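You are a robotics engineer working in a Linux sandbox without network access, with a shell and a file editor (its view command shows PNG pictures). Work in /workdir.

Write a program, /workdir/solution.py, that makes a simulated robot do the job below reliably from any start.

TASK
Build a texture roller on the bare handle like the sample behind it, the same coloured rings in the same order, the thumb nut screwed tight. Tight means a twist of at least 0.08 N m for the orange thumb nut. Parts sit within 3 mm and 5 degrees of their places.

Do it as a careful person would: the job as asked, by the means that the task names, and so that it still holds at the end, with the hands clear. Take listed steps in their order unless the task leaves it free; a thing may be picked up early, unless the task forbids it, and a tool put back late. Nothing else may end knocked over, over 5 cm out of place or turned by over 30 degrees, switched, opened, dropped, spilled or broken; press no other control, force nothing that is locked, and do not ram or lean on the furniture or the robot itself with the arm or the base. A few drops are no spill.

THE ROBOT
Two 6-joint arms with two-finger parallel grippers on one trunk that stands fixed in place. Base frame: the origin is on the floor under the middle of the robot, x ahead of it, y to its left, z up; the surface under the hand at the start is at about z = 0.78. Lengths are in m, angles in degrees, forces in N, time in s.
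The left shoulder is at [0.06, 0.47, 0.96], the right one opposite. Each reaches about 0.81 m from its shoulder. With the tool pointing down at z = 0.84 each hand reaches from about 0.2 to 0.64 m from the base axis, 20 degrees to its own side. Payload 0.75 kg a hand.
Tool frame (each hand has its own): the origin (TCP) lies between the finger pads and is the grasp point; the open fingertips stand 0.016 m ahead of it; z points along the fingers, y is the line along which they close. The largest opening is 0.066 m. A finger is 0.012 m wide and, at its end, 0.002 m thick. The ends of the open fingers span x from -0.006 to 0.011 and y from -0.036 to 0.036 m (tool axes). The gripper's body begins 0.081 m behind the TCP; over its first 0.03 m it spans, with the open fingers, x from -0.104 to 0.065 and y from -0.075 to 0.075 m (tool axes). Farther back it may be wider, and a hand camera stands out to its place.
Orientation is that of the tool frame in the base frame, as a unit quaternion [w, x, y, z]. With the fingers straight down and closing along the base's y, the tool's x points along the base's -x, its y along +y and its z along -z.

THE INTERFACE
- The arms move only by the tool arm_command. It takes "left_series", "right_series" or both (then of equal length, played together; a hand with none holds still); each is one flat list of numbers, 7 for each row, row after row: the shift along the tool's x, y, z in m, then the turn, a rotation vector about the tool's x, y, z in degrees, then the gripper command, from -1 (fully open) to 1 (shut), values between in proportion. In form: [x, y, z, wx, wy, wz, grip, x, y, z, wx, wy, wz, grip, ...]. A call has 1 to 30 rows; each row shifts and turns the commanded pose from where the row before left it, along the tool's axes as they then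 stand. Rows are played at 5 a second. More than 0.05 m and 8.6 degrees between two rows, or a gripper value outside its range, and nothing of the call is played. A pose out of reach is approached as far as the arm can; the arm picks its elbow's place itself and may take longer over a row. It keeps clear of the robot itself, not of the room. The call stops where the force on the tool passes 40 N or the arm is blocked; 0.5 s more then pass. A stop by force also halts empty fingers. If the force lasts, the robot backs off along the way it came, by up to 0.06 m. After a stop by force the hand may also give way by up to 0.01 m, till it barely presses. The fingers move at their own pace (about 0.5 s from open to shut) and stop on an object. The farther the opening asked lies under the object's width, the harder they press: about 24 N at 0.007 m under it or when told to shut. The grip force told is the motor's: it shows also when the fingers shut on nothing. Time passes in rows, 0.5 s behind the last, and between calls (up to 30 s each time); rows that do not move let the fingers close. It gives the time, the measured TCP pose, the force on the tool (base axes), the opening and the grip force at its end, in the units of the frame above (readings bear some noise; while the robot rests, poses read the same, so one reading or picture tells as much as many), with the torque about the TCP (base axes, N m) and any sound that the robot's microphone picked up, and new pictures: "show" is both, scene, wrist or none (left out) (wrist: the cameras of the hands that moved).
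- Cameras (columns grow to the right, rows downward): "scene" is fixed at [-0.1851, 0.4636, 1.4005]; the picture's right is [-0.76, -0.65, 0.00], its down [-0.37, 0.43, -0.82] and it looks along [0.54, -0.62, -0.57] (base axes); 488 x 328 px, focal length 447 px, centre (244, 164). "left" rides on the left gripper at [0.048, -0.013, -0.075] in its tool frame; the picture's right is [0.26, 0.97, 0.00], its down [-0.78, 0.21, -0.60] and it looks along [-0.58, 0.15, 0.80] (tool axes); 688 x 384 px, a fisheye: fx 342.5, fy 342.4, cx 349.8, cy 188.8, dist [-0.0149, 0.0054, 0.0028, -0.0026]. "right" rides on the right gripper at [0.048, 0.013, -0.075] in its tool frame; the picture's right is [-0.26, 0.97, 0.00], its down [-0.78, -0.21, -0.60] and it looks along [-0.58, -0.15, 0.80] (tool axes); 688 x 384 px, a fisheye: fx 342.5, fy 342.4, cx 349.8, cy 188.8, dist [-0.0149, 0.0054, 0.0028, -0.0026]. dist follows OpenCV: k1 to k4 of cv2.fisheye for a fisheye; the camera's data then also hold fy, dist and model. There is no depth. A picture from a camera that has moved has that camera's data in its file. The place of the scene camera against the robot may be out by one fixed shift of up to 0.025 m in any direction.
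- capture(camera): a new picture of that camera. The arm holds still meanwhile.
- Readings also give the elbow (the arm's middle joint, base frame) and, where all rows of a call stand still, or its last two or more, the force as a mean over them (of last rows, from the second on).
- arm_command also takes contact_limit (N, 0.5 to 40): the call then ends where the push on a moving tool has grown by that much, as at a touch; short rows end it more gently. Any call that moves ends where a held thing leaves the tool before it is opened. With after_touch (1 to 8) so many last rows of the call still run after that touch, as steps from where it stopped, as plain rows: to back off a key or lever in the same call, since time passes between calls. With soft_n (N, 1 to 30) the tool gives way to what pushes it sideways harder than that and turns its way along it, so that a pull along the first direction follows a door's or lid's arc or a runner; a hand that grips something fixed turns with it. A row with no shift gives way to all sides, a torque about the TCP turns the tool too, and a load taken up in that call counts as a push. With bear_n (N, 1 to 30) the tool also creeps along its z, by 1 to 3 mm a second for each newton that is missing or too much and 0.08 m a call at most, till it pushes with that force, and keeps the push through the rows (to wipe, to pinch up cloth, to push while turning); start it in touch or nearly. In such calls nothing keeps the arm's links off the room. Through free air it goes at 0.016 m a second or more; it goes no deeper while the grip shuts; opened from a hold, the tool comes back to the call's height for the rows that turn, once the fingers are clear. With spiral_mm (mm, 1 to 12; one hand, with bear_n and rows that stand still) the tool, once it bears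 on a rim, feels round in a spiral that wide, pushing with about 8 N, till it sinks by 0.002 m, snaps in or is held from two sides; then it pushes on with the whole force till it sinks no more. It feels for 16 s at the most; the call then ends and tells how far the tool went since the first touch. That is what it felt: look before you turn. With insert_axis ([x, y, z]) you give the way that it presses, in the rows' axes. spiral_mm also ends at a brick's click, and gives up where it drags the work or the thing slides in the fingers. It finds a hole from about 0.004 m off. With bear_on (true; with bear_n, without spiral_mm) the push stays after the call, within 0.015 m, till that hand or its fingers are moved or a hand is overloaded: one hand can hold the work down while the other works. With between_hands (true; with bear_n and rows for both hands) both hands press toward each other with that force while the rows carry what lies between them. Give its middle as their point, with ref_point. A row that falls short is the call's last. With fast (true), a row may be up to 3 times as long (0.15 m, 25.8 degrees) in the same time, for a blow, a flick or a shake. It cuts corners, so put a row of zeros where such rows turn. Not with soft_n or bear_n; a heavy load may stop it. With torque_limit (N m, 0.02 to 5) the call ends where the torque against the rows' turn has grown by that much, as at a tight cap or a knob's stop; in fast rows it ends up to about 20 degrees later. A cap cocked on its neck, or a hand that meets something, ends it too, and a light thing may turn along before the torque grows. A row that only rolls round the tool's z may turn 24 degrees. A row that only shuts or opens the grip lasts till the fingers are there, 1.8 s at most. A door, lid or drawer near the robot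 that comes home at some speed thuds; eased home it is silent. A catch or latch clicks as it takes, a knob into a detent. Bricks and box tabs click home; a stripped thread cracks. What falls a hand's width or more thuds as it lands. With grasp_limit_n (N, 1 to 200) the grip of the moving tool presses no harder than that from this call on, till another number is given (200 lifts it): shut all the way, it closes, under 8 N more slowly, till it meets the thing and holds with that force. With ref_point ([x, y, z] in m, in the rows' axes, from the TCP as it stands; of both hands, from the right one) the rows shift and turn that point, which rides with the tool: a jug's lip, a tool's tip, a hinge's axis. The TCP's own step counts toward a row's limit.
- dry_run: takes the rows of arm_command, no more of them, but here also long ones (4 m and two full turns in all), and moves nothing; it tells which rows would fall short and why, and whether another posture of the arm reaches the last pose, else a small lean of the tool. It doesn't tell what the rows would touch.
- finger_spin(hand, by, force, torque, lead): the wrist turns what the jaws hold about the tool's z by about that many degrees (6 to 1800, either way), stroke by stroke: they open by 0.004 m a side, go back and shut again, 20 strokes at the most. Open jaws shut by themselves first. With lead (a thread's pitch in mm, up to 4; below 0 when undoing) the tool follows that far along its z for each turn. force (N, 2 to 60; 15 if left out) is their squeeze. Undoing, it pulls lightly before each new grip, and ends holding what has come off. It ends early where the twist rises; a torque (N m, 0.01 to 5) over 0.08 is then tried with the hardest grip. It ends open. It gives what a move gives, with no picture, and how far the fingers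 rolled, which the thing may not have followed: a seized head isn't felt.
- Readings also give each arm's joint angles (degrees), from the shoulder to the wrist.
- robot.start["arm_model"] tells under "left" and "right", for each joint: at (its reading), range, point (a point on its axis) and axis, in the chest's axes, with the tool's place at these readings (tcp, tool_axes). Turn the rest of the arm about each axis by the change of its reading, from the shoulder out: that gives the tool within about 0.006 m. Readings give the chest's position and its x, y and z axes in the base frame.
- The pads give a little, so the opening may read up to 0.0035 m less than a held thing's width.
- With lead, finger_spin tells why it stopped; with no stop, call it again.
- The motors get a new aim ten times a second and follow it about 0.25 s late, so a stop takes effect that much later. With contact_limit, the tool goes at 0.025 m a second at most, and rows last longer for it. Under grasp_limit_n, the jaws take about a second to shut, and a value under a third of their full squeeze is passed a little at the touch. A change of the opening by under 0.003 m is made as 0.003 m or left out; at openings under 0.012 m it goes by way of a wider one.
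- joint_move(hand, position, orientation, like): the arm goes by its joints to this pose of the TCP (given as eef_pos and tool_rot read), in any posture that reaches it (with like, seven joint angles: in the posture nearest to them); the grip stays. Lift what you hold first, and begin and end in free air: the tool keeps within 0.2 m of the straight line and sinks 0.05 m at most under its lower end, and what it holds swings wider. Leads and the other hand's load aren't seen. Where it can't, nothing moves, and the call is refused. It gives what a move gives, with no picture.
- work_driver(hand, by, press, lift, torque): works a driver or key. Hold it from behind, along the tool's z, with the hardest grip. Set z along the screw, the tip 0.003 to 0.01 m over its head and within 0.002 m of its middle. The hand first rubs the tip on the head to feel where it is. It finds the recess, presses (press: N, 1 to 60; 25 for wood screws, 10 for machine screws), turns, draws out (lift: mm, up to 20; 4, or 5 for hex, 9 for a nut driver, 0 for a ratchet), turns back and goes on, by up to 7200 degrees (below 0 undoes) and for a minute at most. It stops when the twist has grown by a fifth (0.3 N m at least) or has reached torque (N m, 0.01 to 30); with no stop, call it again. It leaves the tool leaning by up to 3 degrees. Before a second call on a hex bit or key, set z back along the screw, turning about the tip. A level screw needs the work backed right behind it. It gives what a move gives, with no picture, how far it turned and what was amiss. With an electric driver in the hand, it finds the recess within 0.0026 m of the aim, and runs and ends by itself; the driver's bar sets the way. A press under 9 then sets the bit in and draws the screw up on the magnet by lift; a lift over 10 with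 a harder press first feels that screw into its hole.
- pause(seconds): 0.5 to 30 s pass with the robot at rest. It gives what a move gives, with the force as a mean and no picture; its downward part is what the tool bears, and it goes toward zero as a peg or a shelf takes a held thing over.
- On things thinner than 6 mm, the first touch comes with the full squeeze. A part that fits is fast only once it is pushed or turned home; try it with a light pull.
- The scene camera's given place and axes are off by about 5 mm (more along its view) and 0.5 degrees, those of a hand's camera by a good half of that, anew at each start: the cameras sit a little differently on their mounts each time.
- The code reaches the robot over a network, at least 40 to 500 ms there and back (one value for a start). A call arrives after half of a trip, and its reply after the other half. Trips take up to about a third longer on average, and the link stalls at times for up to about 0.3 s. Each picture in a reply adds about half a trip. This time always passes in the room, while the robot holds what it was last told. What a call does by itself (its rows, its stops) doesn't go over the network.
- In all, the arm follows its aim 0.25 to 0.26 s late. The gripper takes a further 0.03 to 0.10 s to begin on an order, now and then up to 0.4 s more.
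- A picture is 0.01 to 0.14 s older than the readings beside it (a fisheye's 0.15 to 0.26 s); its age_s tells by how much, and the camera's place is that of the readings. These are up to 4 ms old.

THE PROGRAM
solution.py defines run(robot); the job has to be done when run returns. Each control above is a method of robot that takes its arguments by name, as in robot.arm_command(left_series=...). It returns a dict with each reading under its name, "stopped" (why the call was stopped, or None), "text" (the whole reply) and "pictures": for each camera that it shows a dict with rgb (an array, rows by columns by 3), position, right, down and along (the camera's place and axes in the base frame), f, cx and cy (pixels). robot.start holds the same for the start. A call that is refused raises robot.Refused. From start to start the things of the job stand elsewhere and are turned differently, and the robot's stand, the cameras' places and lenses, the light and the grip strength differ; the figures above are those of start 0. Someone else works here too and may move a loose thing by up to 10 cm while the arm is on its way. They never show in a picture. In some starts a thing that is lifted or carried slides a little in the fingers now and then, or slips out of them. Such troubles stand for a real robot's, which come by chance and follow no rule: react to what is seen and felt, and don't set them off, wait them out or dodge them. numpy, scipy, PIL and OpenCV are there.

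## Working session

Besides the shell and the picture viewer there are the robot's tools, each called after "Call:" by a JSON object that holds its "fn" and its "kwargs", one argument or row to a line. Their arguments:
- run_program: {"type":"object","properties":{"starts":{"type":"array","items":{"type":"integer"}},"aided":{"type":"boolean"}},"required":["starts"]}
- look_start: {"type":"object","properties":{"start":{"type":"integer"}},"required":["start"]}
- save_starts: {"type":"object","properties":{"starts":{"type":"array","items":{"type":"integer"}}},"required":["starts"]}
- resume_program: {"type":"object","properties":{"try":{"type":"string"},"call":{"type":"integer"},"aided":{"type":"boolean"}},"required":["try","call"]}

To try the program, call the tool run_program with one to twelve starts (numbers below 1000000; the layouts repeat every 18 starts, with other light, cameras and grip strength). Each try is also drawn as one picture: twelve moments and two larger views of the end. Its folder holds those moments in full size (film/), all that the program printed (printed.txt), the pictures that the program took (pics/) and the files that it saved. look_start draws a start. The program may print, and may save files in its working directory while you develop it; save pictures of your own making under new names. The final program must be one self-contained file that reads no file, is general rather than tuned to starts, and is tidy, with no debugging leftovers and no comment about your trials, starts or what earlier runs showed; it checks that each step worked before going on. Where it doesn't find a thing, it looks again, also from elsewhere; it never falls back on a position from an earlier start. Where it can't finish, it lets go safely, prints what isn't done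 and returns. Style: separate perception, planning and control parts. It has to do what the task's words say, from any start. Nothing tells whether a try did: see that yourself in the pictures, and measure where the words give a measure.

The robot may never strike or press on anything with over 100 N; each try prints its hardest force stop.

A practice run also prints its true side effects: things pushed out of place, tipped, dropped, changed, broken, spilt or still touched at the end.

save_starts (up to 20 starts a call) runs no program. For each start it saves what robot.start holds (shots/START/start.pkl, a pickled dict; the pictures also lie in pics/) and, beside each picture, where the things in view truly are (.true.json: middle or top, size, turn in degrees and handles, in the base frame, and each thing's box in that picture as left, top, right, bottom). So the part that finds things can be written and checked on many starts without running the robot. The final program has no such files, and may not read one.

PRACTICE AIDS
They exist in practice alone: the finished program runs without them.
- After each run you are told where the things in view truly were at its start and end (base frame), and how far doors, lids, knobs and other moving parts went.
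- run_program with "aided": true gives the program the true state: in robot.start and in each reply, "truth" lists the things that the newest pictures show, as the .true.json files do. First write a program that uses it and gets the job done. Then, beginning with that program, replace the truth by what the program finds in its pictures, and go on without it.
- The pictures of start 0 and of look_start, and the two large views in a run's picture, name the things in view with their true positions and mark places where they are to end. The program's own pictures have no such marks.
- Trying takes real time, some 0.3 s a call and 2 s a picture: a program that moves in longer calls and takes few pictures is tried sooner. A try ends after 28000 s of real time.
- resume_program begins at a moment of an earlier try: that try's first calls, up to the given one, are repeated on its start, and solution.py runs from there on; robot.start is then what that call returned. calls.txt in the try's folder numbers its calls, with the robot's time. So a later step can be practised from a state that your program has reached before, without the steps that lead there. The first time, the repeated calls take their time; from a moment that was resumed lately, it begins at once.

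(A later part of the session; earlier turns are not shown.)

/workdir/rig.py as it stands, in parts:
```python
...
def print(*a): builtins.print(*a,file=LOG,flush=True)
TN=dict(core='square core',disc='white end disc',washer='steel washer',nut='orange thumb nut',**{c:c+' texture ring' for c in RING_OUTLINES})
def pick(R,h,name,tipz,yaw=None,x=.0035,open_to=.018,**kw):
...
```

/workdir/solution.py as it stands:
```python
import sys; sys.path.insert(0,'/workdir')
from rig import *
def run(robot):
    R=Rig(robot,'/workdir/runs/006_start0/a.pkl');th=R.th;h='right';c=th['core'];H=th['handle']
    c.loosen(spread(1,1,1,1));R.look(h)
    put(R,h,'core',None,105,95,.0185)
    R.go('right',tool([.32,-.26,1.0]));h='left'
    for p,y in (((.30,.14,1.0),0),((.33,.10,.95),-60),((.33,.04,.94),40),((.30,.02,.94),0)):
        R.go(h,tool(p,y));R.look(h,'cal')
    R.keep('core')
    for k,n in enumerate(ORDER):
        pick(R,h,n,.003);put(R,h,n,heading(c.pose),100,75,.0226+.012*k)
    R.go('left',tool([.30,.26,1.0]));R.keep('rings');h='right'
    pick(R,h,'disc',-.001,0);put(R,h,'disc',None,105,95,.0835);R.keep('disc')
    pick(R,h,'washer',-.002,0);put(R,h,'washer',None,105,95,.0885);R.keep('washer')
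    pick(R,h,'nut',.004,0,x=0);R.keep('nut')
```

```bash
cd /workdir && d=$(ls -d runs/* | tail -1); echo $d; cat $d/log.txt | grep -v '^    ' | sed 's/ texture ring//g' | cut -c1-250
```

```text
runs/008_start0
 aligned 5 [  0.39   0.74 106.63] square core [0.318, 0.015, 0.927] yaw -45.0 tilt 1 z [0.894, 0.96]
 down [-0.32  0.17 93.73] square core [0.317, 0.014, 0.915] yaw -45.0 tilt 1 z [0.882, 0.948] core [0.317, 0.014, 0.915] yaw -45.0 tilt 1 z [0.882, 0.948] handle [0.318, -0.053, 0.84] yaw -90.0 tilt 0 z [0.789, 0.891]
[]
 released [-0.48 -0.11 18.63] [0.13 0.11] square core [0.317, 0.015, 0.84] yaw -45.0 tilt 0 z [0.807, 0.872] core [0.317, 0.015, 0.84] yaw -45.0 tilt 0 z [0.807, 0.872] handle [0.318, -0.053, 0.84] yaw -90.0 tilt 0 z [0.789, 0.891]
KEEP core time 75.0
blue at 3 [-0.74 -0.53 -0.74 -0.04  0.13 -0.11]
 shut tcp [371.9 204.  808.5] cmd-read [-2.87  1.17 -5.41  0.69  0.54  0.13] F [0.5, -0.5, 6.5] M [0.07, 0.17, -0.08] w 0.0438 24.6 t 84.8
 in hand [ 4.12  0.08 19.13] [  0.08  -0.09 -57.3 ] blue [0.368, 0.204, 0.795] yaw -90.0 tilt 0 z [0.789, 0.801]
 in hand [ 4.1   0.1  19.21] [  0.33  -0.33 -57.29] blue [0.365, 0.207, 0.914] yaw -88.0 tilt 2 z [0.907, 0.921]
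 aligned 2 [  0.6   -0.58 101.66] blue [0.319, 0.014, 0.895] yaw -45.0 tilt 1 z [0.889, 0.902]
 down [-0.78 -0.91 72.  ] blue [0.317, 0.014, 0.865] yaw -45.0 tilt 0 z [0.858, 0.871] core [0.318, 0.014, 0.84] yaw -45.0 tilt 0 z [0.807, 0.872] handle [0.318, -0.053, 0.84] yaw -90.0 tilt 0 z [0.789, 0.891]
[]
 released [-0.31 -0.58 23.02] [-0.63 -0.25] blue [0.318, 0.014, 0.818] yaw -45.0 tilt 0 z [0.812, 0.824] core [0.318, 0.014, 0.84] yaw -45.0 tilt 0 z [0.807, 0.872] handle [0.318, -0.053, 0.84] yaw -90.0 tilt 0 z [0.789, 0.891]
yellow at 2 [-2.19  0.77 -2.56  0.21  0.4   0.11]
 shut tcp [449.92 123.4  806.53] cmd-read [-1.02  0.72 -3.41  0.54 -0.    0.07] F [-1.6, 0.7, 2.4] M [0.01, -0.07, -0.07] w 0.0438 24.4 t 117.3
 in hand [ 3.93  0.17 17.43] [  0.21  -0.34 -57.29] yellow [0.446, 0.123, 0.795] yaw -90.0 tilt 0 z [0.789, 0.801]
 in hand [ 3.9   0.2  17.52] [  0.41  -0.41 -57.29] yellow [0.444, 0.127, 0.913] yaw -88.0 tilt 2 z [0.906, 0.92]
 aligned 3 [ 0.64 -0.71 99.4 ] yellow [0.319, 0.014, 0.894] yaw -45.0 tilt 0 z [0.887, 0.9]
 down [-0.84  0.49 71.3 ] yellow [0.316, 0.016, 0.866] yaw -46.0 tilt 0 z [0.859, 0.872] core [0.317, 0.015, 0.84] yaw -46.0 tilt 1 z [0.807, 0.873] handle [0.317, -0.053, 0.84] yaw -90.0 tilt 1 z [0.789, 0.891]
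[]
 released [-0.65 -0.05 34.86] [-0.54 -0.3 ] yellow [0.317, 0.015, 0.83] yaw -47.0 tilt 0 z [0.824, 0.836] core [0.317, 0.015, 0.84] yaw -47.0 tilt 0 z [0.807, 0.872] handle [0.318, -0.053, 0.84] yaw -90.0 tilt 0 z [0.789, 0.891]
red at 3 [ 0.16 -1.06  0.55 -0.15 -0.27 -0.17]
 shut tcp [292.93 204.47 807.54] cmd-read [-1.23  2.39 -4.79  0.75  0.22  0.1 ] F [-0.4, -0.1, 3.2] M [0.12, 0.15, -0.01] w 0.0438 24.6 t 149.8
 in hand [ 3.25  0.11 17.94] [  0.54  -0.16 -57.29] red [0.29, 0.204, 0.795] yaw -90.0 tilt 0 z [0.789, 0.801]
 in hand [ 3.2   0.15 18.  ] [  0.67  -0.44 -57.29] red [0.292, 0.211, 0.915] yaw -88.0 tilt 2 z [0.908, 0.922]
 aligned 3 [-0.63 -0.87 99.97] red [0.317, 0.014, 0.894] yaw -47.0 tilt 0 z [0.888, 0.9]
 down [-0.39 -1.06 74.8 ] red [0.318, 0.014, 0.869] yaw -47.0 tilt 1 z [0.863, 0.875] core [0.318, 0.015, 0.84] yaw -47.0 tilt 1 z [0.807, 0.873] handle [0.318, -0.052, 0.84] yaw -90.0 tilt 0 z [0.789, 0.891]
[]
 released [-0.17 -0.29 47.09] [-0.63  0.03] red [0.318, 0.015, 0.842] yaw -47.0 tilt 0 z [0.836, 0.848] core [0.318, 0.015, 0.84] yaw -46.0 tilt 0 z [0.807, 0.872] handle [0.318, -0.052, 0.84] yaw -90.0 tilt 0 z [0.789, 0.891]
green at 11 [-0.57  0.28  1.38  0.25  0.13  0.18]
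 shut tcp [294.84 123.2  807.15] cmd-read [ 0.83 -1.64  4.92 -0.4  -0.3  -0.14] F [2.8, -3.8, 0.2] M [-0.1, -0.01, 0.05] w 0.0438 24.1 t 190.9
 in hand [ 4.47  0.13 17.72] [ -0.08  -0.29 -57.29] green [0.291, 0.123, 0.795] yaw -90.0 tilt 0 z [0.789, 0.802]
 in hand [ 4.4   0.16 17.87] [ -0.01  -0.34 -57.29] green [0.293, 0.125, 0.925] yaw -88.0 tilt 1 z [0.918, 0.932]
 aligned 6 [ 0.58  0.7  98.36] green [0.319, 0.016, 0.893] yaw -47.0 tilt 0 z [0.886, 0.899]
 down [-0.38 -0.4  73.94] green [0.318, 0.015, 0.868] yaw -47.0 tilt 0 z [0.862, 0.874] core [0.318, 0.015, 0.84] yaw -46.0 tilt 0 z [0.807, 0.872] handle [0.318, -0.052, 0.84] yaw -90.0 tilt 0 z [0.789, 0.891]
[]
 released [-0.09  0.08 59.07] [-0.38 -0.07] green [0.318, 0.015, 0.854] yaw -46.0 tilt 0 z [0.848, 0.86] core [0.318, 0.015, 0.84] yaw -46.0 tilt 0 z [0.807, 0.872] handle [0.318, -0.052, 0.84] yaw -90.0 tilt 0 z [0.789, 0.891]
black at 2 [ 0.3   0.12 -0.27  0.03 -0.36 -0.13]
 shut tcp [449.99 204.29 808.29] cmd-read [-0.34  2.01 -4.76  0.73  0.1  -0.44] F [-4.6, 3.2, 3.2] M [-0.04, -0.23, -0.04] w 0.0438 24.2 t 228.7
 in hand [ 3.11  0.06 18.99] [  0.68  -0.11 -57.29] black [0.446, 0.204, 0.795] yaw -90.0 tilt 0 z [0.789, 0.801]
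 in hand [ 3.06  0.13 19.1 ] [  0.8   -0.7  -57.29] black [0.445, 0.208, 0.913] yaw -88.0 tilt 2 z [0.906, 0.92]
 aligned 2 [ -0.21   0.73 101.89] black [0.318, 0.016, 0.895] yaw -47.0 tilt 1 z [0.889, 0.902]
 down [-1.01  0.09 73.42] black [0.317, 0.016, 0.868] yaw -47.0 tilt 0 z [0.861, 0.874] core [0.318, 0.016, 0.84] yaw -47.0 tilt 1 z [0.807, 0.873] handle [0.318, -0.052, 0.84] yaw -90.0 tilt 0 z [0.789, 0.891]
[]
 released [-0.55 -0.02 71.54] [-0.49 -0.16] black [0.317, 0.016, 0.866] yaw -47.0 tilt 0 z [0.86, 0.872] core [0.318, 0.015, 0.84] yaw -47.0 tilt 0 z [0.807, 0.872] handle [0.318, -0.052, 0.84] yaw -90.0 tilt 0 z [0.789, 0.891]
KEEP rings time 254.5
disc at 6 [-0.16 -0.2  -0.66  0.   -0.06 -0.33]
 shut tcp [ 421.67 -256.55  812.59] cmd-read [ 1.81 -0.41  0.15 -0.04 -0.32  0.14] F [-3.6, -1.5, 1.2] M [0.02, -0.18, 0.01] w 0.035 23.9 t 266.4
 in hand [ 3.36 -0.25 15.79] [  1.44  -0.69 -57.27] white end disc [0.418, -0.256, 0.8] yaw -90.0 tilt 1 z [0.797, 0.803]
 in hand [ 3.76 -0.14 14.79] [ -1.06  -1.47 -57.27] white end disc [0.419, -0.259, 0.918] yaw -91.0 tilt 1 z [0.915, 0.921]
 aligned 3 [  0.77  -0.43 104.9 ] white end disc [0.318, 0.015, 0.896] yaw -91.0 tilt 1 z [0.894, 0.899]
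 down [-0.82  1.24 92.86] white end disc [0.317, 0.016, 0.884] yaw -91.0 tilt 1 z [0.881, 0.886] core [0.318, 0.015, 0.84] yaw -47.0 tilt 0 z [0.807, 0.872] handle [0.318, -0.052, 0.84] yaw -90.0 tilt 0 z [0.789, 0.891]
[]
 released [-0.01 -0.41 83.36] [-0.2   0.04] white end disc [0.318, 0.015, 0.875] yaw -90.0 tilt 0 z [0.872, 0.877] core [0.318, 0.015, 0.84] yaw -47.0 tilt 0 z [0.807, 0.872] handle [0.318, -0.052, 0.84] yaw -90.0 tilt 0 z [0.789, 0.891]
KEEP disc time 284.8
washer at 3 [-0.23 -0.78 -0.64  0.02  0.08 -0.14]
 shut tcp [ 326.88 -192.93  810.26] cmd-read [-4.13 -3.39 -2.15 -0.29  0.55  0.04] F [1.7, 0.2, 5.4] M [-0.19, 0.21, -0.01] w 0.019 23.9 t 294.7
 in hand [ 2.91 -0.46 15.06] [ -0.53   0.12 -57.29] steel washer [0.322, -0.193, 0.799] yaw -90.0 tilt 0 z [0.797, 0.8]
 in hand [ 3.41 -0.25 14.41] [ -0.54   0.49 -57.29] steel washer [0.319, -0.199, 0.918] yaw -113.0 tilt 1 z [0.916, 0.92]
 aligned 7 [  0.07  -0.09 106.68] steel washer [0.317, 0.015, 0.897] yaw -112.0 tilt 2 z [0.895, 0.899]
 down [-0.35  0.27 93.02] steel washer [0.317, 0.015, 0.883] yaw -112.0 tilt 2 z [0.881, 0.885] core [0.317, 0.015, 0.84] yaw -47.0 tilt 0 z [0.807, 0.872] handle [0.317, -0.053, 0.84] yaw -90.0 tilt 0 z [0.789, 0.891]
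[]
 released [-0.14 -0.2  88.59] [-0.04 -0.03] steel washer [0.317, 0.014, 0.879] yaw -112.0 tilt 0 z [0.877, 0.88] core [0.317, 0.015, 0.84] yaw -47.0 tilt 0 z [0.807, 0.872] handle [0.317, -0.053, 0.84] yaw -90.0 tilt 0 z [0.789, 0.891]
KEEP washer time 323.1
nut at 3 [ 1.42  0.3  -0.44  0.13 -0.21  0.14]
 shut tcp [ 347.33 -397.13  799.57] cmd-read [-2.89 -3.31 -1.88 -0.57  0.33  0.18] F [-1.5, 0.1, 3.6] M [0.0, -0.22, 0.01] w 0.025 23.8 t 334.2
 in hand [-1.79 -0.59 20.42] [ -2.2   -0.48 -57.25] orange thumb nut [0.348, -0.396, 0.787] yaw -26.0 tilt 0 z [0.78, 0.794]
 in hand [-1.86 -0.61 20.6 ] [ -2.46  -0.3  -57.24] orange thumb nut [0.344, -0.402, 0.919] yaw -27.0 tilt 2 z [0.912, 0.927]
KEEP nut time 336.4
```

```bash
cd /workdir; ls; wc -l src/*.py dev.py rig.py solution.py; cat src/1_geometry.py src/2_shapes.py
```

```text
__pycache__
an1.py
an10.py
an2.py
an3.py
an4.py
an5.py
an6.py
an7.py
an8.py
an9.py
crop.py
dev.py
exlib.py
fing.py
kin.py
mont.py
pics
plot.py
poses0.pkl
poses1.pkl
poses2.pkl
rig.py
runs
shots
solution.py
src
start0
t1.py
t2.py
t3.py
t4.py
t5.py
t6.py
v
vis0.py
  132 src/1_geometry.py
  196 src/2_shapes.py
  370 src/3_perception.py
   29 dev.py
  109 rig.py
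   16 solution.py
  852 total
import cv2
import numpy as np
from scipy.spatial.transform import Rotation

MM = 1e-3
DEG = np.pi / 180
HANDS = ('left', 'right')
UP = np.array([0.0, 0.0, 1.0])


# ----------------------------------------------------------------------------
# Geometry
# ----------------------------------------------------------------------------

def skew(v):
    return np.array([[0, -v[2], v[1]], [v[2], 0, -v[0]], [-v[1], v[0], 0]])


def rotation(vector):
    return cv2.Rodrigues(np.array(vector, float))[0]


def rotation_vector(R):
    return Rotation.from_matrix(R).as_rotvec()


def pose(position=(0, 0, 0), R=None):
    T = np.eye(4)
    T[:3, 3] = position
    if R is not None:
        T[:3, :3] = R
    return T


def upright(x, y, z, yaw=0.0):
    return pose((x, y, z), rotation(UP * yaw))


def step_pose(d):
    return pose(d[:3], rotation(d[3:]))


def inverse(T):
    return pose(-T[:3, :3].T @ T[:3, 3], T[:3, :3].T)


def transform(T, points):
    return np.asarray(points) @ T[:3, :3].T + T[:3, 3]


def difference(T, start):
    """Shift and turn that lead from `start` to `T`, in the axes they are given in."""
    return np.r_[T[:3, 3] - start[:3, 3], rotation_vector(T[:3, :3] @ start[:3, :3].T)]


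def displaced(T, d):
    return pose(T[:3, 3] + d[:3], rotation(d[3:]) @ T[:3, :3])


def unit(v):
    return v / (np.linalg.norm(v, axis=-1, keepdims=True) + 1e-12)


def nearest_rotation(M):
    u, _, v = np.linalg.svd(M)
    return u @ v


def heading(T):
    return np.arctan2(T[1, 0], T[0, 0])


def lean(T):
    return np.arccos(np.clip(T[2, 2], -1, 1))


def wrap(angle, period=2 * np.pi):
    return (angle + period / 2) % period - period / 2


class Chain:
    """Kinematics of one arm, in the terms of its readings."""

    JOINTS = [0, 1, 3, 4, 5, 6]

    def __init__(self, start, hand):
        model = start['arm_model'][hand]
        chest = np.array(start['chest position'])
        self.hand = hand
        self.home = np.radians(model['at'])[self.JOINTS]
        self.limits = np.radians(model['range'])[self.JOINTS]
        self.points = np.array(model['point'])[self.JOINTS] + chest
        self.axes = unit(np.array(model['axis'])[self.JOINTS])
        self.tool = pose(np.array(model['tcp']) + chest, nearest_rotation(np.array(model['tool_axes']).T))

    def forward(self, q):
        """Tool pose, and each joint's twist (velocity at the origin, then turn) as a column."""
        T = np.eye(4)
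        axes, points = np.zeros((6, 3)), np.zeros((6, 3))
        for k, (axis, point, turn) in enumerate(zip(self.axes, self.points, q - self.home)):
            axes[k], points[k] = T[:3, :3] @ axis, transform(T, point)
            R = rotation(axis * turn)
            T = T @ pose(point - R @ point, R)
        return T @ self.tool, np.vstack([np.cross(points, axes).T, axes.T])

    def jacobian(self, q):
        T, twists = self.forward(q)
        return T, np.vstack([twists[:3] - skew(T[:3, 3]) @ twists[3:], twists[3:]])

    def solve(self, T, q):
        """Joint angles near `q` that give the tool pose `T`, or None."""
        for _ in range(40):
            reached, J = self.jacobian(q)
            error = difference(T, reached)
            if np.abs(error).max() < 1e-6:
                return q
            step = np.linalg.solve(J.T @ J + 1e-6 * np.eye(6), J.T @ error)
            q = q + step / max(1.0, np.abs(step).max() / 0.4)
        return None

    def read_pose(self, reading):
        w, x, y, z = reading[self.hand + '_tool_rot']
        return pose(reading[self.hand + '_eef_pos'], Rotation.from_quat([x, y, z, w]).as_matrix())

    def read_joints(self, reading):
        """The joint readings, with their rounding refined by the tool pose read beside them."""
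        q = np.radians(reading[self.hand + '_joint angles'])[self.JOINTS]
        T, J = self.jacobian(q)
        weight = 1 / np.array([1e-4] * 3 + [1.2e-3] * 3)
        A = np.vstack([J * weight[:, None], np.eye(6) / 6e-4])
        b = np.r_[difference(self.read_pose(reading), T) * weight, np.zeros(6)]
        return q + np.linalg.lstsq(A, b, rcond=None)[0]


# ----------------------------------------------------------------------------
# Shapes of the things, each a few prisms along its own z (sizes in mm)
# ----------------------------------------------------------------------------

def circle(diameter, sides=48):
    angles = np.arange(sides) * 2 * np.pi / sides
    return diameter / 2 * np.c_[np.cos(angles), np.sin(angles)]


def rectangle(width, length):
    return np.array([[1, 1], [-1, 1], [-1, -1], [1, -1]]) * [width / 2, length / 2]


def rounded_bar(width, length, head_radius, tail_radius):
    corners = []
    for k, (sx, sy) in enumerate([(1, 1), (-1, 1), (-1, -1), (1, -1)]):
        radius = head_radius if sy > 0 else tail_radius
        angles = (k + np.linspace(0, 1, 6)) * np.pi / 2
        middle = [sx * (width / 2 - radius), sy * (length / 2 - radius)]
        corners.append(middle + radius * np.c_[np.cos(angles), np.sin(angles)])
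    return np.vstack(corners)


def toothed(teeth, profile):
    """An outline that repeats a profile of (fraction of the pitch, radius)."""
    fractions, radii = np.array(profile).T
    angles = (np.arange(teeth)[:, None] + fractions).ravel() * 2 * np.pi / teeth
    return np.tile(radii, teeth)[:, None] * np.c_[np.cos(angles), np.sin(angles)]


class Prism:
    """A solid with an optional hole. It gives points on its edges and tells what it hides."""

    GRID = 0.25 * MM

    def __init__(self, outline, bottom, top, hole=None, at=(0, 0), colour=None, step=1.0, weight=1.0, walls=True):
        self.outline = (outline + at) * MM
        self.hole = None if hole is None else (hole + at) * MM
        self.bottom, self.top = bottom * MM, top * MM
        self.colour, self.step, self.weight, self.walls = colour, step * MM, weight, walls
        self.low = np.r_[self.outline.min(0), self.bottom]
        self.high = np.r_[self.outline.max(0), self.top]
        self.solid = self._cross_section() if top - bottom > 1 else None

    def _cross_section(self):
        size = np.ceil((self.high - self.low)[:2] / self.GRID).astype(int) + 1
        section = np.zeros(size[::-1], np.uint8)
        for polygon, value in ((self.outline, 1), (self.hole, 0)):
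            if polygon is not None:
                corners = np.round((polygon - self.low[:2]) / self.GRID * 16).astype(np.int32)
                cv2.fillPoly(section, [corners], value, shift=4)
        return cv2.erode(section, np.ones((3, 3)), borderValue=0).astype(bool)

    def edges(self):
        """Rows of: point, direction, the normals of the two faces, and whether the crease shows."""
        rows = []
        for polygon in [self.outline] + ([] if self.hole is None else [self.hole[::-1]]):
            sides = np.roll(polygon, -1, 0) - polygon
            lengths = np.linalg.norm(sides, axis=1)
            along = np.c_[unit(sides), np.zeros(len(sides))]
            normals = np.cross(along, UP)
            ends = np.cumsum(lengths)
            count = int(ends[-1] / self.step)
            runs = (np.arange(count) + 0.5) * ends[-1] / count
            side = np.searchsorted(ends, runs)
            left = ends[side] - runs
            clear = (lengths[side] < 5 * MM) | (np.minimum(left, lengths[side] - left) > 0.6 * MM)
            side, left = side[clear], left[clear]
            points = polygon[side] + along[side, :2] * (lengths[side] - left)[:, None]
            ones = np.ones((len(side), 1))
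            rows.append(np.c_[points, ones * self.top, along[side], normals[side], ones * UP, ones])
            if self.solid is None or not self.walls:
                continue
            rows.append(np.c_[points, ones * self.bottom, along[side], normals[side], ones * -UP, ones])
            ones = np.ones((len(polygon), 1))
            for z in np.arange(self.bottom + self.step, self.top - 0.4 * self.step, self.step):
                rows.append(np.c_[polygon, ones * z, ones * UP, normals, np.roll(normals, 1, 0),
                                  ones * (len(polygon) == 4)])
        return np.vstack(rows)

    def skin(self):
        """Rows of: a point on the surface away from the edges, and its normal."""
        middle = (self.low + self.high)[:2] / 2
        ring = circle(2, 12) @ rotation(UP * 0.26)[:2, :2]
        reach = np.abs(self.outline - middle).max(0).min()
        inner = 0 if self.hole is None else np.linalg.norm(self.hole - middle, axis=1).max()
        ones = np.ones((len(ring), 1))
        face = middle + ring * (reach * 0.9 + inner) / 2
        wall = middle + ring * reach / (np.abs(ring).max(1, keepdims=True) if len(self.outline) == 4 else 1)
        rows = [np.c_[face, ones * self.top, ones * UP], np.c_[face, ones * self.bottom, ones * -UP]]
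        for share in (0.35, 0.65) if self.top - self.bottom > 8 * MM else ():
            rows.append(np.c_[wall, ones * (self.bottom + share * (self.top - self.bottom)), ring, 0 * ones])
        return np.vstack(rows)

    def hides(self, points, eye):
        """Which of the points, given in this prism's frame, it hides from the eye."""
        hidden = np.zeros(len(points), bool)
        if self.solid is None:
            return hidden
        rays = eye - points + 1e-12
        shrink = np.array([0, 0, 0.3 * MM])
        a, b = (self.low + shrink - points) / rays, (self.high - shrink - points) / rays
        enter, leave = np.maximum(np.minimum(a, b).max(1), 0), np.minimum(np.maximum(a, b).min(1), 1)
        met = np.nonzero(leave > enter)[0]
        t = enter[met, None] + (leave - enter)[met, None] * np.linspace(0.02, 0.98, 12)
        cells = np.round((points[met, None, :2] + t[..., None] * rays[met, None, :2] - self.low[:2]) / self.GRID)
        cells = np.clip(cells.astype(int), 0, np.array(self.solid.shape[::-1]) - 1)
        hidden[met] = self.solid[cells[..., 1], cells[..., 0]].any(1)
        return hidden


class Shape:
    def __init__(self, prisms):
        self.prisms = prisms
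        edges = [prism.edges() for prism in prisms]
        self.edges = np.vstack(edges)
        self.steps = np.concatenate([np.full(len(e), p.step) for e, p in zip(edges, prisms)])
        self.weights = np.concatenate([np.full(len(e), p.weight) for e, p in zip(edges, prisms)])
        self.ranks = np.random.default_rng(0).permutation(len(self.edges)) / len(self.edges)
        skins = [(prism.skin(), prism.colour) for prism in prisms if prism.colour]
        self.skin = np.vstack([np.zeros((0, 6))] + [skin for skin, _ in skins])
        self.colours = np.array([colour for skin, colour in skins for _ in skin])
        low, high = np.min([p.low for p in prisms], 0), np.max([p.high for p in prisms], 0)
        self.middle, self.radius = (low + high) / 2, np.linalg.norm(high - low) / 2
        self.width, self.height = (high - low)[:2].max(), high[2]


def square_teeth(root, tip):
    return [(0, root), (0.08, tip), (0.29, tip), (0.5, tip), (0.58, root), (0.79, root)]


RING_OUTLINES = {
    'green': toothed(20, square_teeth(21.0, 23.0)),
    'yellow': toothed(12, square_teeth(20.5, 23.0)),
    'purple': toothed(8, square_teeth(20.5, 23.0)),
    'red': toothed(28, [(0, 23.0), (0.5, 21.0)]),
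    'black': toothed(16, [(k / 8, 21.7 + 1.25 * np.cos(k * np.pi / 4)) for k in range(8)]),
    'blue': toothed(8, [(k / 8, 20.6 + 2.4 * abs(np.cos(k * np.pi / 8))) for k in range(8)]),
}
RING_HEIGHT = 12 * MM
RING_COUNT = 5


def ring_prism(colour, bottom=0.0, hole=rectangle(16.6, 16.6)):
    return Prism(RING_OUTLINES[colour], bottom, bottom + 12, hole, colour=colour, step=0.8)


def bar_prism(x=0.0, y=0.0):
    return Prism(rounded_bar(27.8, 164.5, 7, 13), 0, 13.2, at=(x, y - 67.7), step=2, weight=0.3)


def sample_shape(order):
    """The sample roller above its handle; plain rings stand in while their order is unread."""
    rings = [ring_prism(colour, 23 + 12.06 * k, None) for k, colour in enumerate(order)]
    return Shape((rings or [Prism(circle(44.5), 23, 83.3)]) + [
        Prism(circle(36), 83.5, 88.5, colour='white'), Prism(circle(26), 92, 105.4, colour='orange')])


def board_shape():
    cleats = []
    for x, y in (AXLE_SPOT, SAMPLE_SPOT):
        cleats += [(rectangle(7.5, 16), (x + side, y + along)) for side in (-18, 18) for along in (-30, -129)]
        cleats += [(rectangle(16, 8), (x, y + along)) for along in (18.9, -154.4)]
    return Shape([Prism(outline, 0, 9.6, at=at, step=1.5, weight=0.5) for outline, at in cleats] + [
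        bar_prism(*SAMPLE_SPOT), Prism(rectangle(*BOARD_SIZE), -0.1, 0, step=4, weight=0.3)])


BOARD_SIZE, BOARD_THICKNESS = (240, 540), 9
AXLE_SPOT, SAMPLE_SPOT = (-50, 40), (78, 40)
SHAPES = {colour: Shape([ring_prism(colour)]) for colour in RING_OUTLINES}
SHAPES.update(
    core=Shape([Prism(circle(36), 0, 4.1, rectangle(8.6, 8.6), colour='white'),
                Prism(rectangle(16, 16), 4.1, 61.2, colour='white'),
                Prism(rectangle(12, 12), 61.2, 65, rectangle(8.6, 8.6), walls=False)]),
    disc=Shape([Prism(circle(36), 0, 4.9, circle(8.2), colour='white', step=0.8)]),
    washer=Shape([Prism(circle(19.6), 0, 3, circle(8.6), step=0.6)]),
    nut=Shape([Prism(circle(26), 0, 13.6, colour='orange', step=0.8)]),
    handle=Shape([bar_prism(), Prism(circle(14), 13.2, 18.3), Prism(circle(8), 18.3, 92, weight=0.5),
                  Prism(circle(5.9), 92, 101, step=0.6)]),
    label=Shape([Prism(rectangle(26.3, 90.4), 0, 0.3, at=(41.9, -45.3))]),
    sample=sample_shape([]),
    board=board_shape())

# One finger as (tool x, distance from the plane of its tip, tool z): straight edges, and convex pieces.
FINGER_EDGES = np.array([[(7.3, 0, 16), (-0.4, 0, 16)], [(-1.9, 0.1, 14), (-13.9, 3.4, -20)],
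                         [(9.1, 3.1, 13.5), (13.45, 12.25, -8)]]) * MM
FINGER_PIECES = [np.array(piece) * MM for piece in (
    [(8.6, 0, 16), (-1.7, 0, 16), (8.6, 2, 16), (-1.7, 2, 16), (-24, 6.2, -48), (21, 28, -45), (19, 6, -45)],
    [(21 + x, u, z - 51) for x, z in circle(16.5, 8) for u in (6.7, 25.2)],
    [(19, 6.7, -55), (19, 25.2, -55), (19, 6.7, -71), (19, 30, -71), (-24, 6.2, -48), (-24, 6.2, -71)])]


def finger_points(points, side, opening):
    return (points + [0, opening / 2, 0]) * [1, side, 1]
```

```bash
cd /workdir; cat src/3_perception.py
```

```text
# ----------------------------------------------------------------------------
# Perception: pictures
# ----------------------------------------------------------------------------

class Picture:
    """One picture of a hand's fisheye camera."""

    def __init__(self, data):
        self.rgb = np.asarray(data['rgb'], np.float32)
        self.focal = np.array([data['f'], data['fy']])
        self.centre = np.array([data['cx'], data['cy']])
        self.bend = np.r_[np.asarray(data['dist'])[::-1], 1.0]
        self.soft = cv2.GaussianBlur(self.rgb, (0, 0), 0.6)
        rows, columns = self.rgb.shape[:2]
        u, v = np.meshgrid(np.arange(columns), np.arange(rows))
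        self.clear = np.hypot(u - self.centre[0], v - self.centre[1]) < 0.98 * self.focal[0]
        self.clear[:3] = self.clear[-3:] = self.clear[:, :3] = self.clear[:, -3:] = False
        self._fields = {}

    def project(self, points):
        radius = np.hypot(points[..., 0], points[..., 1]) + 1e-12
        angle = np.minimum(np.arctan2(radius, points[..., 2]), 1.5)
        scale = angle * np.polyval(self.bend, angle ** 2) / radius
        return points[..., :2] * scale[..., None] * self.focal + self.centre

    def rays(self, pixels):
        flat = (np.asarray(pixels, float) - self.centre) / self.focal
        angle = radius = np.linalg.norm(flat, axis=-1) + 1e-12
        for _ in range(5):
            angle = radius / np.polyval(self.bend, angle ** 2)
        return np.concatenate([flat * (np.sin(angle) / radius)[..., None], np.cos(angle)[..., None]], -1)

    def shows(self, pixels):
        cells = np.clip(np.round(pixels).astype(int), 0, np.array(self.clear.shape[::-1]) - 1)
        return self.clear[cells[..., 1], cells[..., 0]]

    @staticmethod
    def sample(image, pixels):
        grid = pixels.astype(np.float32)
        return cv2.remap(image, grid[..., 0], grid[..., 1], cv2.INTER_LINEAR, borderMode=cv2.BORDER_REPLICATE)

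    def cover(self, points):
        """Leave out the convex area around some points given in the camera's frame."""
        between = (points[:, None] + points[None]).reshape(-1, 3) / 2
        hull = cv2.convexHull(np.round(self.project(between)).astype(np.int32))
        area = np.zeros(self.clear.shape, np.uint8)
        cv2.fillConvexPoly(area, hull, 1)
        cv2.polylines(area, [hull], True, 1, 6)
        self.clear &= area == 0

    def edge_field(self, blur):
        """Direction of the local edge as (cos, sin) of its doubled angle, shorter where it is faint."""
        if blur not in self._fields:
            level = np.log(cv2.GaussianBlur(self.rgb, (0, 0), blur) + 25)
            gx, gy = (cv2.Sobel(level, cv2.CV_32F, *order, scale=1 / 8) for order in ((1, 0), (0, 1)))
            xx, yy, xy = (gx * gx).sum(2), (gy * gy).sum(2), (gx * gy).sum(2)
            total = xx + yy + (0.05 / (0.5 + blur)) ** 2
            self._fields[blur] = np.dstack([(xx - yy) / total, 2 * xy / total])
        return self._fields[blur]

    def match(self, pixels, normals, weights, reach, blur):
        """How well edge points agree with the picture, for every shift up to `reach` pixels."""
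        stride = 1 if blur < 1.5 else 2
        shifts = np.arange(-(reach // stride), reach // stride + 1) * stride
        margin = reach + 1
        field = cv2.copyMakeBorder(self.edge_field(blur) * self.clear[..., None], *[margin] * 4, cv2.BORDER_CONSTANT)
        doubled = np.c_[normals[:, 0] ** 2 - normals[:, 1] ** 2, 2 * normals[:, 0] * normals[:, 1]]
        doubled = (doubled * (weights / weights.sum())[:, None]).astype(np.float32)
        scores = np.zeros((len(shifts), len(shifts)), np.float32)
        for (u, v), direction in zip(np.round(pixels).astype(int) + margin + shifts[0], doubled):
            scores += field[v:v + shifts[-1] * 2 + 1:stride, u:u + shifts[-1] * 2 + 1:stride] @ direction
        return scores, np.dstack(np.meshgrid(shifts, shifts)).astype(float)

    def nearest_edges(self, pixels, normals, reach):
        """Distance along each normal to the edge that suits best, and how distinct that edge is (0 to 1)."""
        runs = np.arange(-reach - 1, reach + 1.01, 0.5)
        line = pixels[:, None] + runs[:, None] * normals[:, None]
        sideways = 0.7 * normals[:, None, ::-1] * [-1, 1]
        profile = sum(self.sample(self.soft, line + k * sideways) for k in (-1, 0, 1)) / 3
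        slope = np.linalg.norm(profile[:, 2:] - profile[:, :-2], axis=2)
        contrast = slope / (profile[:, 1:-1].mean(2) + 25)
        distinct = (contrast ** 2 / (contrast ** 2 + 0.08 ** 2))[:, 1:-1]
        peak = (slope[:, 1:-1] >= slope[:, :-2]) & (slope[:, 1:-1] > slope[:, 2:])
        merit = peak * distinct * np.exp(-0.5 * (runs[2:-2] / (0.8 * reach)) ** 2)
        best, each = merit.argmax(1), np.arange(len(pixels))
        before, top, after = (slope[each, best + k] for k in range(3))
        fine = 0.25 * (before - after) / np.minimum(before - 2 * top + after, -1e-6)
        found = peak[each, best]
        return (runs[best + 2] + fine) * found, distinct[each, best] * found


# ----------------------------------------------------------------------------
# Perception: the frames of the scene and their joint estimate
# ----------------------------------------------------------------------------

def spread(sideways, vertical, tilt, yaw):
    """Standard deviations of a pose, from mm and degrees."""
    return np.array([sideways * MM] * 2 + [vertical * MM] + [tilt * DEG] * 2 + [yaw * DEG])


class Frame:
    """A pose under a parent frame; six numbers of the scene's state correct it."""

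    def __init__(self, scene, name, shape=None):
        self.scene, self.name, self.shape = scene, name, shape
        self.slot = scene.allocate(6)
        self.parent = self.local = None

    @property
    def known(self):
        return self.local is not None

    def put(self, parent, local, deviation):
        self.parent, self.local = parent, local
        self.scene.reset(self.slot, deviation)

    def attach(self, parent, deviation):
        self.put(parent, inverse(parent.pose) @ self.pose, deviation)

    def loosen(self, deviation):
        self.scene.cov[self.slot, self.slot] += np.diag(deviation ** 2)

    @property
    def relative(self):
        return self.local @ step_pose(self.scene.state[self.slot])

    @property
    def pose(self):
        return self.relative if self.parent is None else self.parent.pose @ self.relative

    def jacobian(self):
        """The frame's twist in the world for a change of each number of the state."""
        J = np.zeros((6, len(self.scene.state))) if self.parent is None else self.parent.jacobian()
        T = self.pose
        J[:3, self.slot] = np.c_[T[:3, :3], skew(T[:3, 3]) @ T[:3, :3]]
        J[3:, self.slot] = np.c_[np.zeros((3, 3)), T[:3, :3]]
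        return J


class ToolFrame:
    """Where a hand truly is: its joint readings, plus an offset and some play in each joint."""

    OFFSET = np.array([2.5, 2.5, 2.5, 4, 4, 4]) * DEG
    PLAY = np.array([0.15, 0.12, 0.12, 0.25, 0.2, 0.25]) * DEG
    DRIFT = 0.1 * DEG

    def __init__(self, scene, chain, reading):
        self.scene, self.chain = scene, chain
        self.parent = Frame(scene, 'stand')
        self.parent.put(None, np.eye(4), spread(3, 8, 0.4, 0.1))
        self.offset, self.play = scene.allocate(6), scene.allocate(6)
        scene.reset(self.offset, self.OFFSET)
        scene.reset(self.play, self.PLAY)
        self.joints = chain.read_joints(reading)
        self._solved = None, None

    def follow(self, reading):
        """Take over new readings; the farther a joint has turned, the less its former play tells."""
        joints = self.chain.read_joints(reading)
        turned = np.abs(joints - self.joints)
        self.joints = joints
        kept = np.exp(-(turned + 0.1 * turned.max()) / (1.0 * DEG))
        scene = self.scene
        scene.state[self.play] *= kept
        scene.cov[self.play] *= kept[:, None]
        scene.cov[:, self.play] *= kept
        scene.cov[self.play, self.play] += np.diag(self.PLAY ** 2 * (1 - kept ** 2))
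        scene.cov[self.offset, self.offset] += np.eye(6) * self.DRIFT ** 2 * turned[:5].max()

    @property
    def error(self):
        return self.scene.state[self.offset] + self.scene.state[self.play]

    def _forward(self):
        q = self.joints + self.error
        if not np.array_equal(q, self._solved[0]):
            self._solved = q, self.chain.forward(q)
        return self._solved[1]

    @property
    def pose(self):
        return self.parent.pose @ self._forward()[0]

    def jacobian(self):
        J = self.parent.jacobian()
        J[:, self.offset] = J[:, self.play] = self._forward()[1]
        return J


class Scene:
    """A Kalman filter over both arms' errors and the poses of all things."""

    def __init__(self):
        self.state, self.cov = np.zeros(0), np.zeros((0, 0))
        self.things = {}

    def allocate(self, count):
        start = len(self.state)
        self.state, self.cov = np.r_[self.state, np.zeros(count)], np.pad(self.cov, (0, count))
        self.reset(slice(start, start + count), np.ones(count))
        return slice(start, start + count)

    def reset(self, slot, deviation):
        self.state[slot] = self.cov[slot] = self.cov[:, slot] = 0
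        self.cov[slot, slot] = np.diag(deviation ** 2)

    def add(self, name, shape):
        self.things[name] = Frame(self, name, shape)
        return self.things[name]

    def solids(self):
        return [thing for thing in self.things.values() if thing.known]


# ----------------------------------------------------------------------------
# Perception: fitting the scene to a picture
# ----------------------------------------------------------------------------

class Outline:
    """The edge points of one thing that a camera should see."""

    def __init__(self, view, thing, spacing=2.5):
        self.view, self.thing = view, thing
        shape, T = thing.shape, inverse(view.camera.pose) @ thing.pose
        rays = inverse(T)[:3, 3] - shape.edges[:, :3]
        distances = np.linalg.norm(rays, axis=1)
        first, second = ((shape.edges[:, k:k + 3] * rays).sum(1) > 0 for k in (6, 9))
        drawn = (first != second) | (first & (shape.edges[:, 12] > 0))
        lengths = np.linalg.norm(np.cross(shape.edges[:, 3:6], rays), axis=1) * shape.steps / distances ** 2
        chosen = np.nonzero(drawn & (shape.ranks < lengths * view.picture.focal[0] / spacing))[0]
        chosen = chosen[view.sees(thing, shape.edges[chosen, :3])]
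        self.points, self.directions = shape.edges[chosen, :3], shape.edges[chosen, 3:6]
        self.weights = shape.weights[chosen] * np.where(first == second, 0.6, 1.0)[chosen]

    def __len__(self):
        return len(self.points)

    def project(self):
        """Pixels, edge normals, and each pixel's motion for a twist of the thing against the camera."""
        picture, camera, T = self.view.picture, self.view.camera.pose, self.thing.pose
        world = transform(T, self.points)
        seen = transform(inverse(camera), world)
        pixels = picture.project(seen)
        slopes = np.stack([(picture.project(seen + 1e-5 * axis) - pixels) / 1e-5 for axis in camera[:3, :3]], -1)
        tangents = unit(np.einsum('nij,nj->ni', slopes, self.directions @ T[:3, :3].T))
        motion = np.concatenate([slopes, np.cross(world[:, None], slopes)], -1)
        return pixels, tangents[:, ::-1] * [-1, 1], motion

    def coupling(self):
        return self.thing.jacobian() - self.view.camera.jacobian()

    def agreement(self):
        """The share of the outline that lies on an edge of the picture, from about 0 to 1."""
        pixels, normals, _ = self.project()
        field = self.view.picture.sample(self.view.picture.edge_field(0.8), pixels[None])[0]
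        along = field[:, 0] * (normals[:, 0] ** 2 - normals[:, 1] ** 2) + field[:, 1] * 2 * normals.prod(1)
        return float(np.average(along, weights=self.weights))


class FingerOutline(Outline):
    """The straight edges of one open finger."""

    def __init__(self, view, tool, side, opening):
        self.view, self.thing = view, tool
        points, directions = [], []
        for start, end in finger_points(FINGER_EDGES, side, opening):
            count = 12 + int(np.linalg.norm(end - start) / (1.5 * MM))
            points.append(np.linspace(start, end, count))
            directions.append(np.tile(unit(end - start), (count, 1)))
        self.points, self.directions = np.vstack(points), np.vstack(directions)
        self.weights = np.ones(len(self.points))


class View:
    """One picture together with the camera that took it."""

    FEWEST_POINTS = 14

    def __init__(self, scene, camera, picture):
        self.scene, self.camera, self.picture = scene, camera, picture

    def sees(self, thing, points):
        """Which points of a thing are in the picture and not hidden."""
        camera = self.camera.pose
        world = transform(thing.pose, points)
        seen = transform(inverse(camera), world)
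        visible = (seen[:, 2] > 0.01) & self.picture.shows(self.picture.project(seen))
        for other in self.scene.solids():
            into = inverse(other.pose)
            eye = transform(into, camera[:3, 3])
            rays = unit(transform(into, world) - eye)
            near = np.linalg.norm(np.cross(rays, other.shape.middle - eye), axis=1) < other.shape.radius
            for prism in other.shape.prisms:
                tried = np.nonzero(visible & near)[0]
                if len(tried):
                    visible[tried] = ~prism.hides(transform(into, world[tried]), eye)
        return visible

    def outlines(self, things):
        found = (Outline(self, thing) for thing in things)
        return [outline for outline in found if len(outline) >= self.FEWEST_POINTS]

    def hide_fingers(self, opening):
        into = inverse(self.camera.relative)
        for side in (-1, 1):
            for piece in FINGER_PIECES:
                self.picture.cover(transform(into, finger_points(piece, side, opening)))

    def fit_fingers(self, opening):
        """Find how the camera sits on its mount from where the empty fingers show."""
        prior = self.scene.state.copy()
        outlines = [FingerOutline(self, self.camera.parent, side, opening) for side in (-1, 1)]
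        self.align(outlines)
        cov = self.refine(outlines, prior, (6, 4, 3, 2, 2))
        if min(outline.agreement() for outline in outlines) < 0.7:
            self.scene.state = prior
            return False
        self.scene.cov = cov
        return True

    def align(self, outlines):
        """Coarse step: slide each outline over the picture as a whole, the surest thing first."""
        scene = self.scene
        cov = scene.cov.copy()
        waiting = list(outlines)
        while waiting:
            options = []
            for outline in waiting:
                pixels, normals, motion = outline.project()
                H = motion.mean(0) @ outline.coupling()
                options.append((outline, pixels, normals, H, H @ cov @ H.T + 2.0 * np.eye(2)))
            outline, pixels, normals, H, S = max(options, key=lambda o: min(o[0].weights.sum(), 120) / np.trace(o[4]) ** 0.25)
            waiting.remove(outline)
            inside = self.picture.shows(pixels)
            if inside.sum() < self.FEWEST_POINTS:
                continue
            pixels, normals, weights = pixels[inside], normals[inside], outline.weights[inside]
            reach = int(min(3 + 3.5 * np.sqrt(np.linalg.eigvalsh(S)[1]), 90))
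            thin = 1 + len(pixels) // 200
            scores, shifts = self.picture.match(pixels[::thin], normals[::thin], weights[::thin], reach, 1.2 if reach < 25 else 2.0)
            merit = scores - 0.01 * np.einsum('...i,ij,...j', shifts, np.linalg.inv(S), shifts)
            best = np.unravel_index(merit.argmax(), merit.shape)
            if merit[best] < 0.22 + 1.0 / np.sqrt(weights.sum()):
                continue
            rivals = shifts[merit > merit[best] - 0.05] - shifts[best]
            noise = rivals.T @ rivals / len(rivals) * 2 + 1.0 * np.eye(2)
            gain = cov @ H.T @ np.linalg.inv(H @ cov @ H.T + noise)
            scene.state += gain @ shifts[best]
            cov -= gain @ H @ cov

    def refine(self, outlines, prior, reaches):
        """Fine step: draw each edge point to the nearest edge. Returns the covariance that results."""
        scene = self.scene
        information = np.linalg.inv(scene.cov)
        for reach in reaches:
            A, b = information.copy(), information @ (prior - scene.state)
            for outline in outlines:
                pixels, normals, motion = outline.project()
                misses, distinct = self.picture.nearest_edges(pixels, normals, reach)
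                weights = outline.weights * distinct / (1 + (misses / (0.25 * reach)) ** 2)
                weights /= 0.8 ** 2 * (1 + weights.sum() / 300)
                rows = np.einsum('ni,nij->nj', normals, motion)
                coupling = outline.coupling()
                A += coupling.T @ (rows.T * weights) @ rows @ coupling
                b += coupling.T @ (rows.T @ (weights * misses))
            scene.state += np.linalg.solve(A, b)
        cov = np.linalg.inv(A)
        return (cov + cov.T) / 2
```

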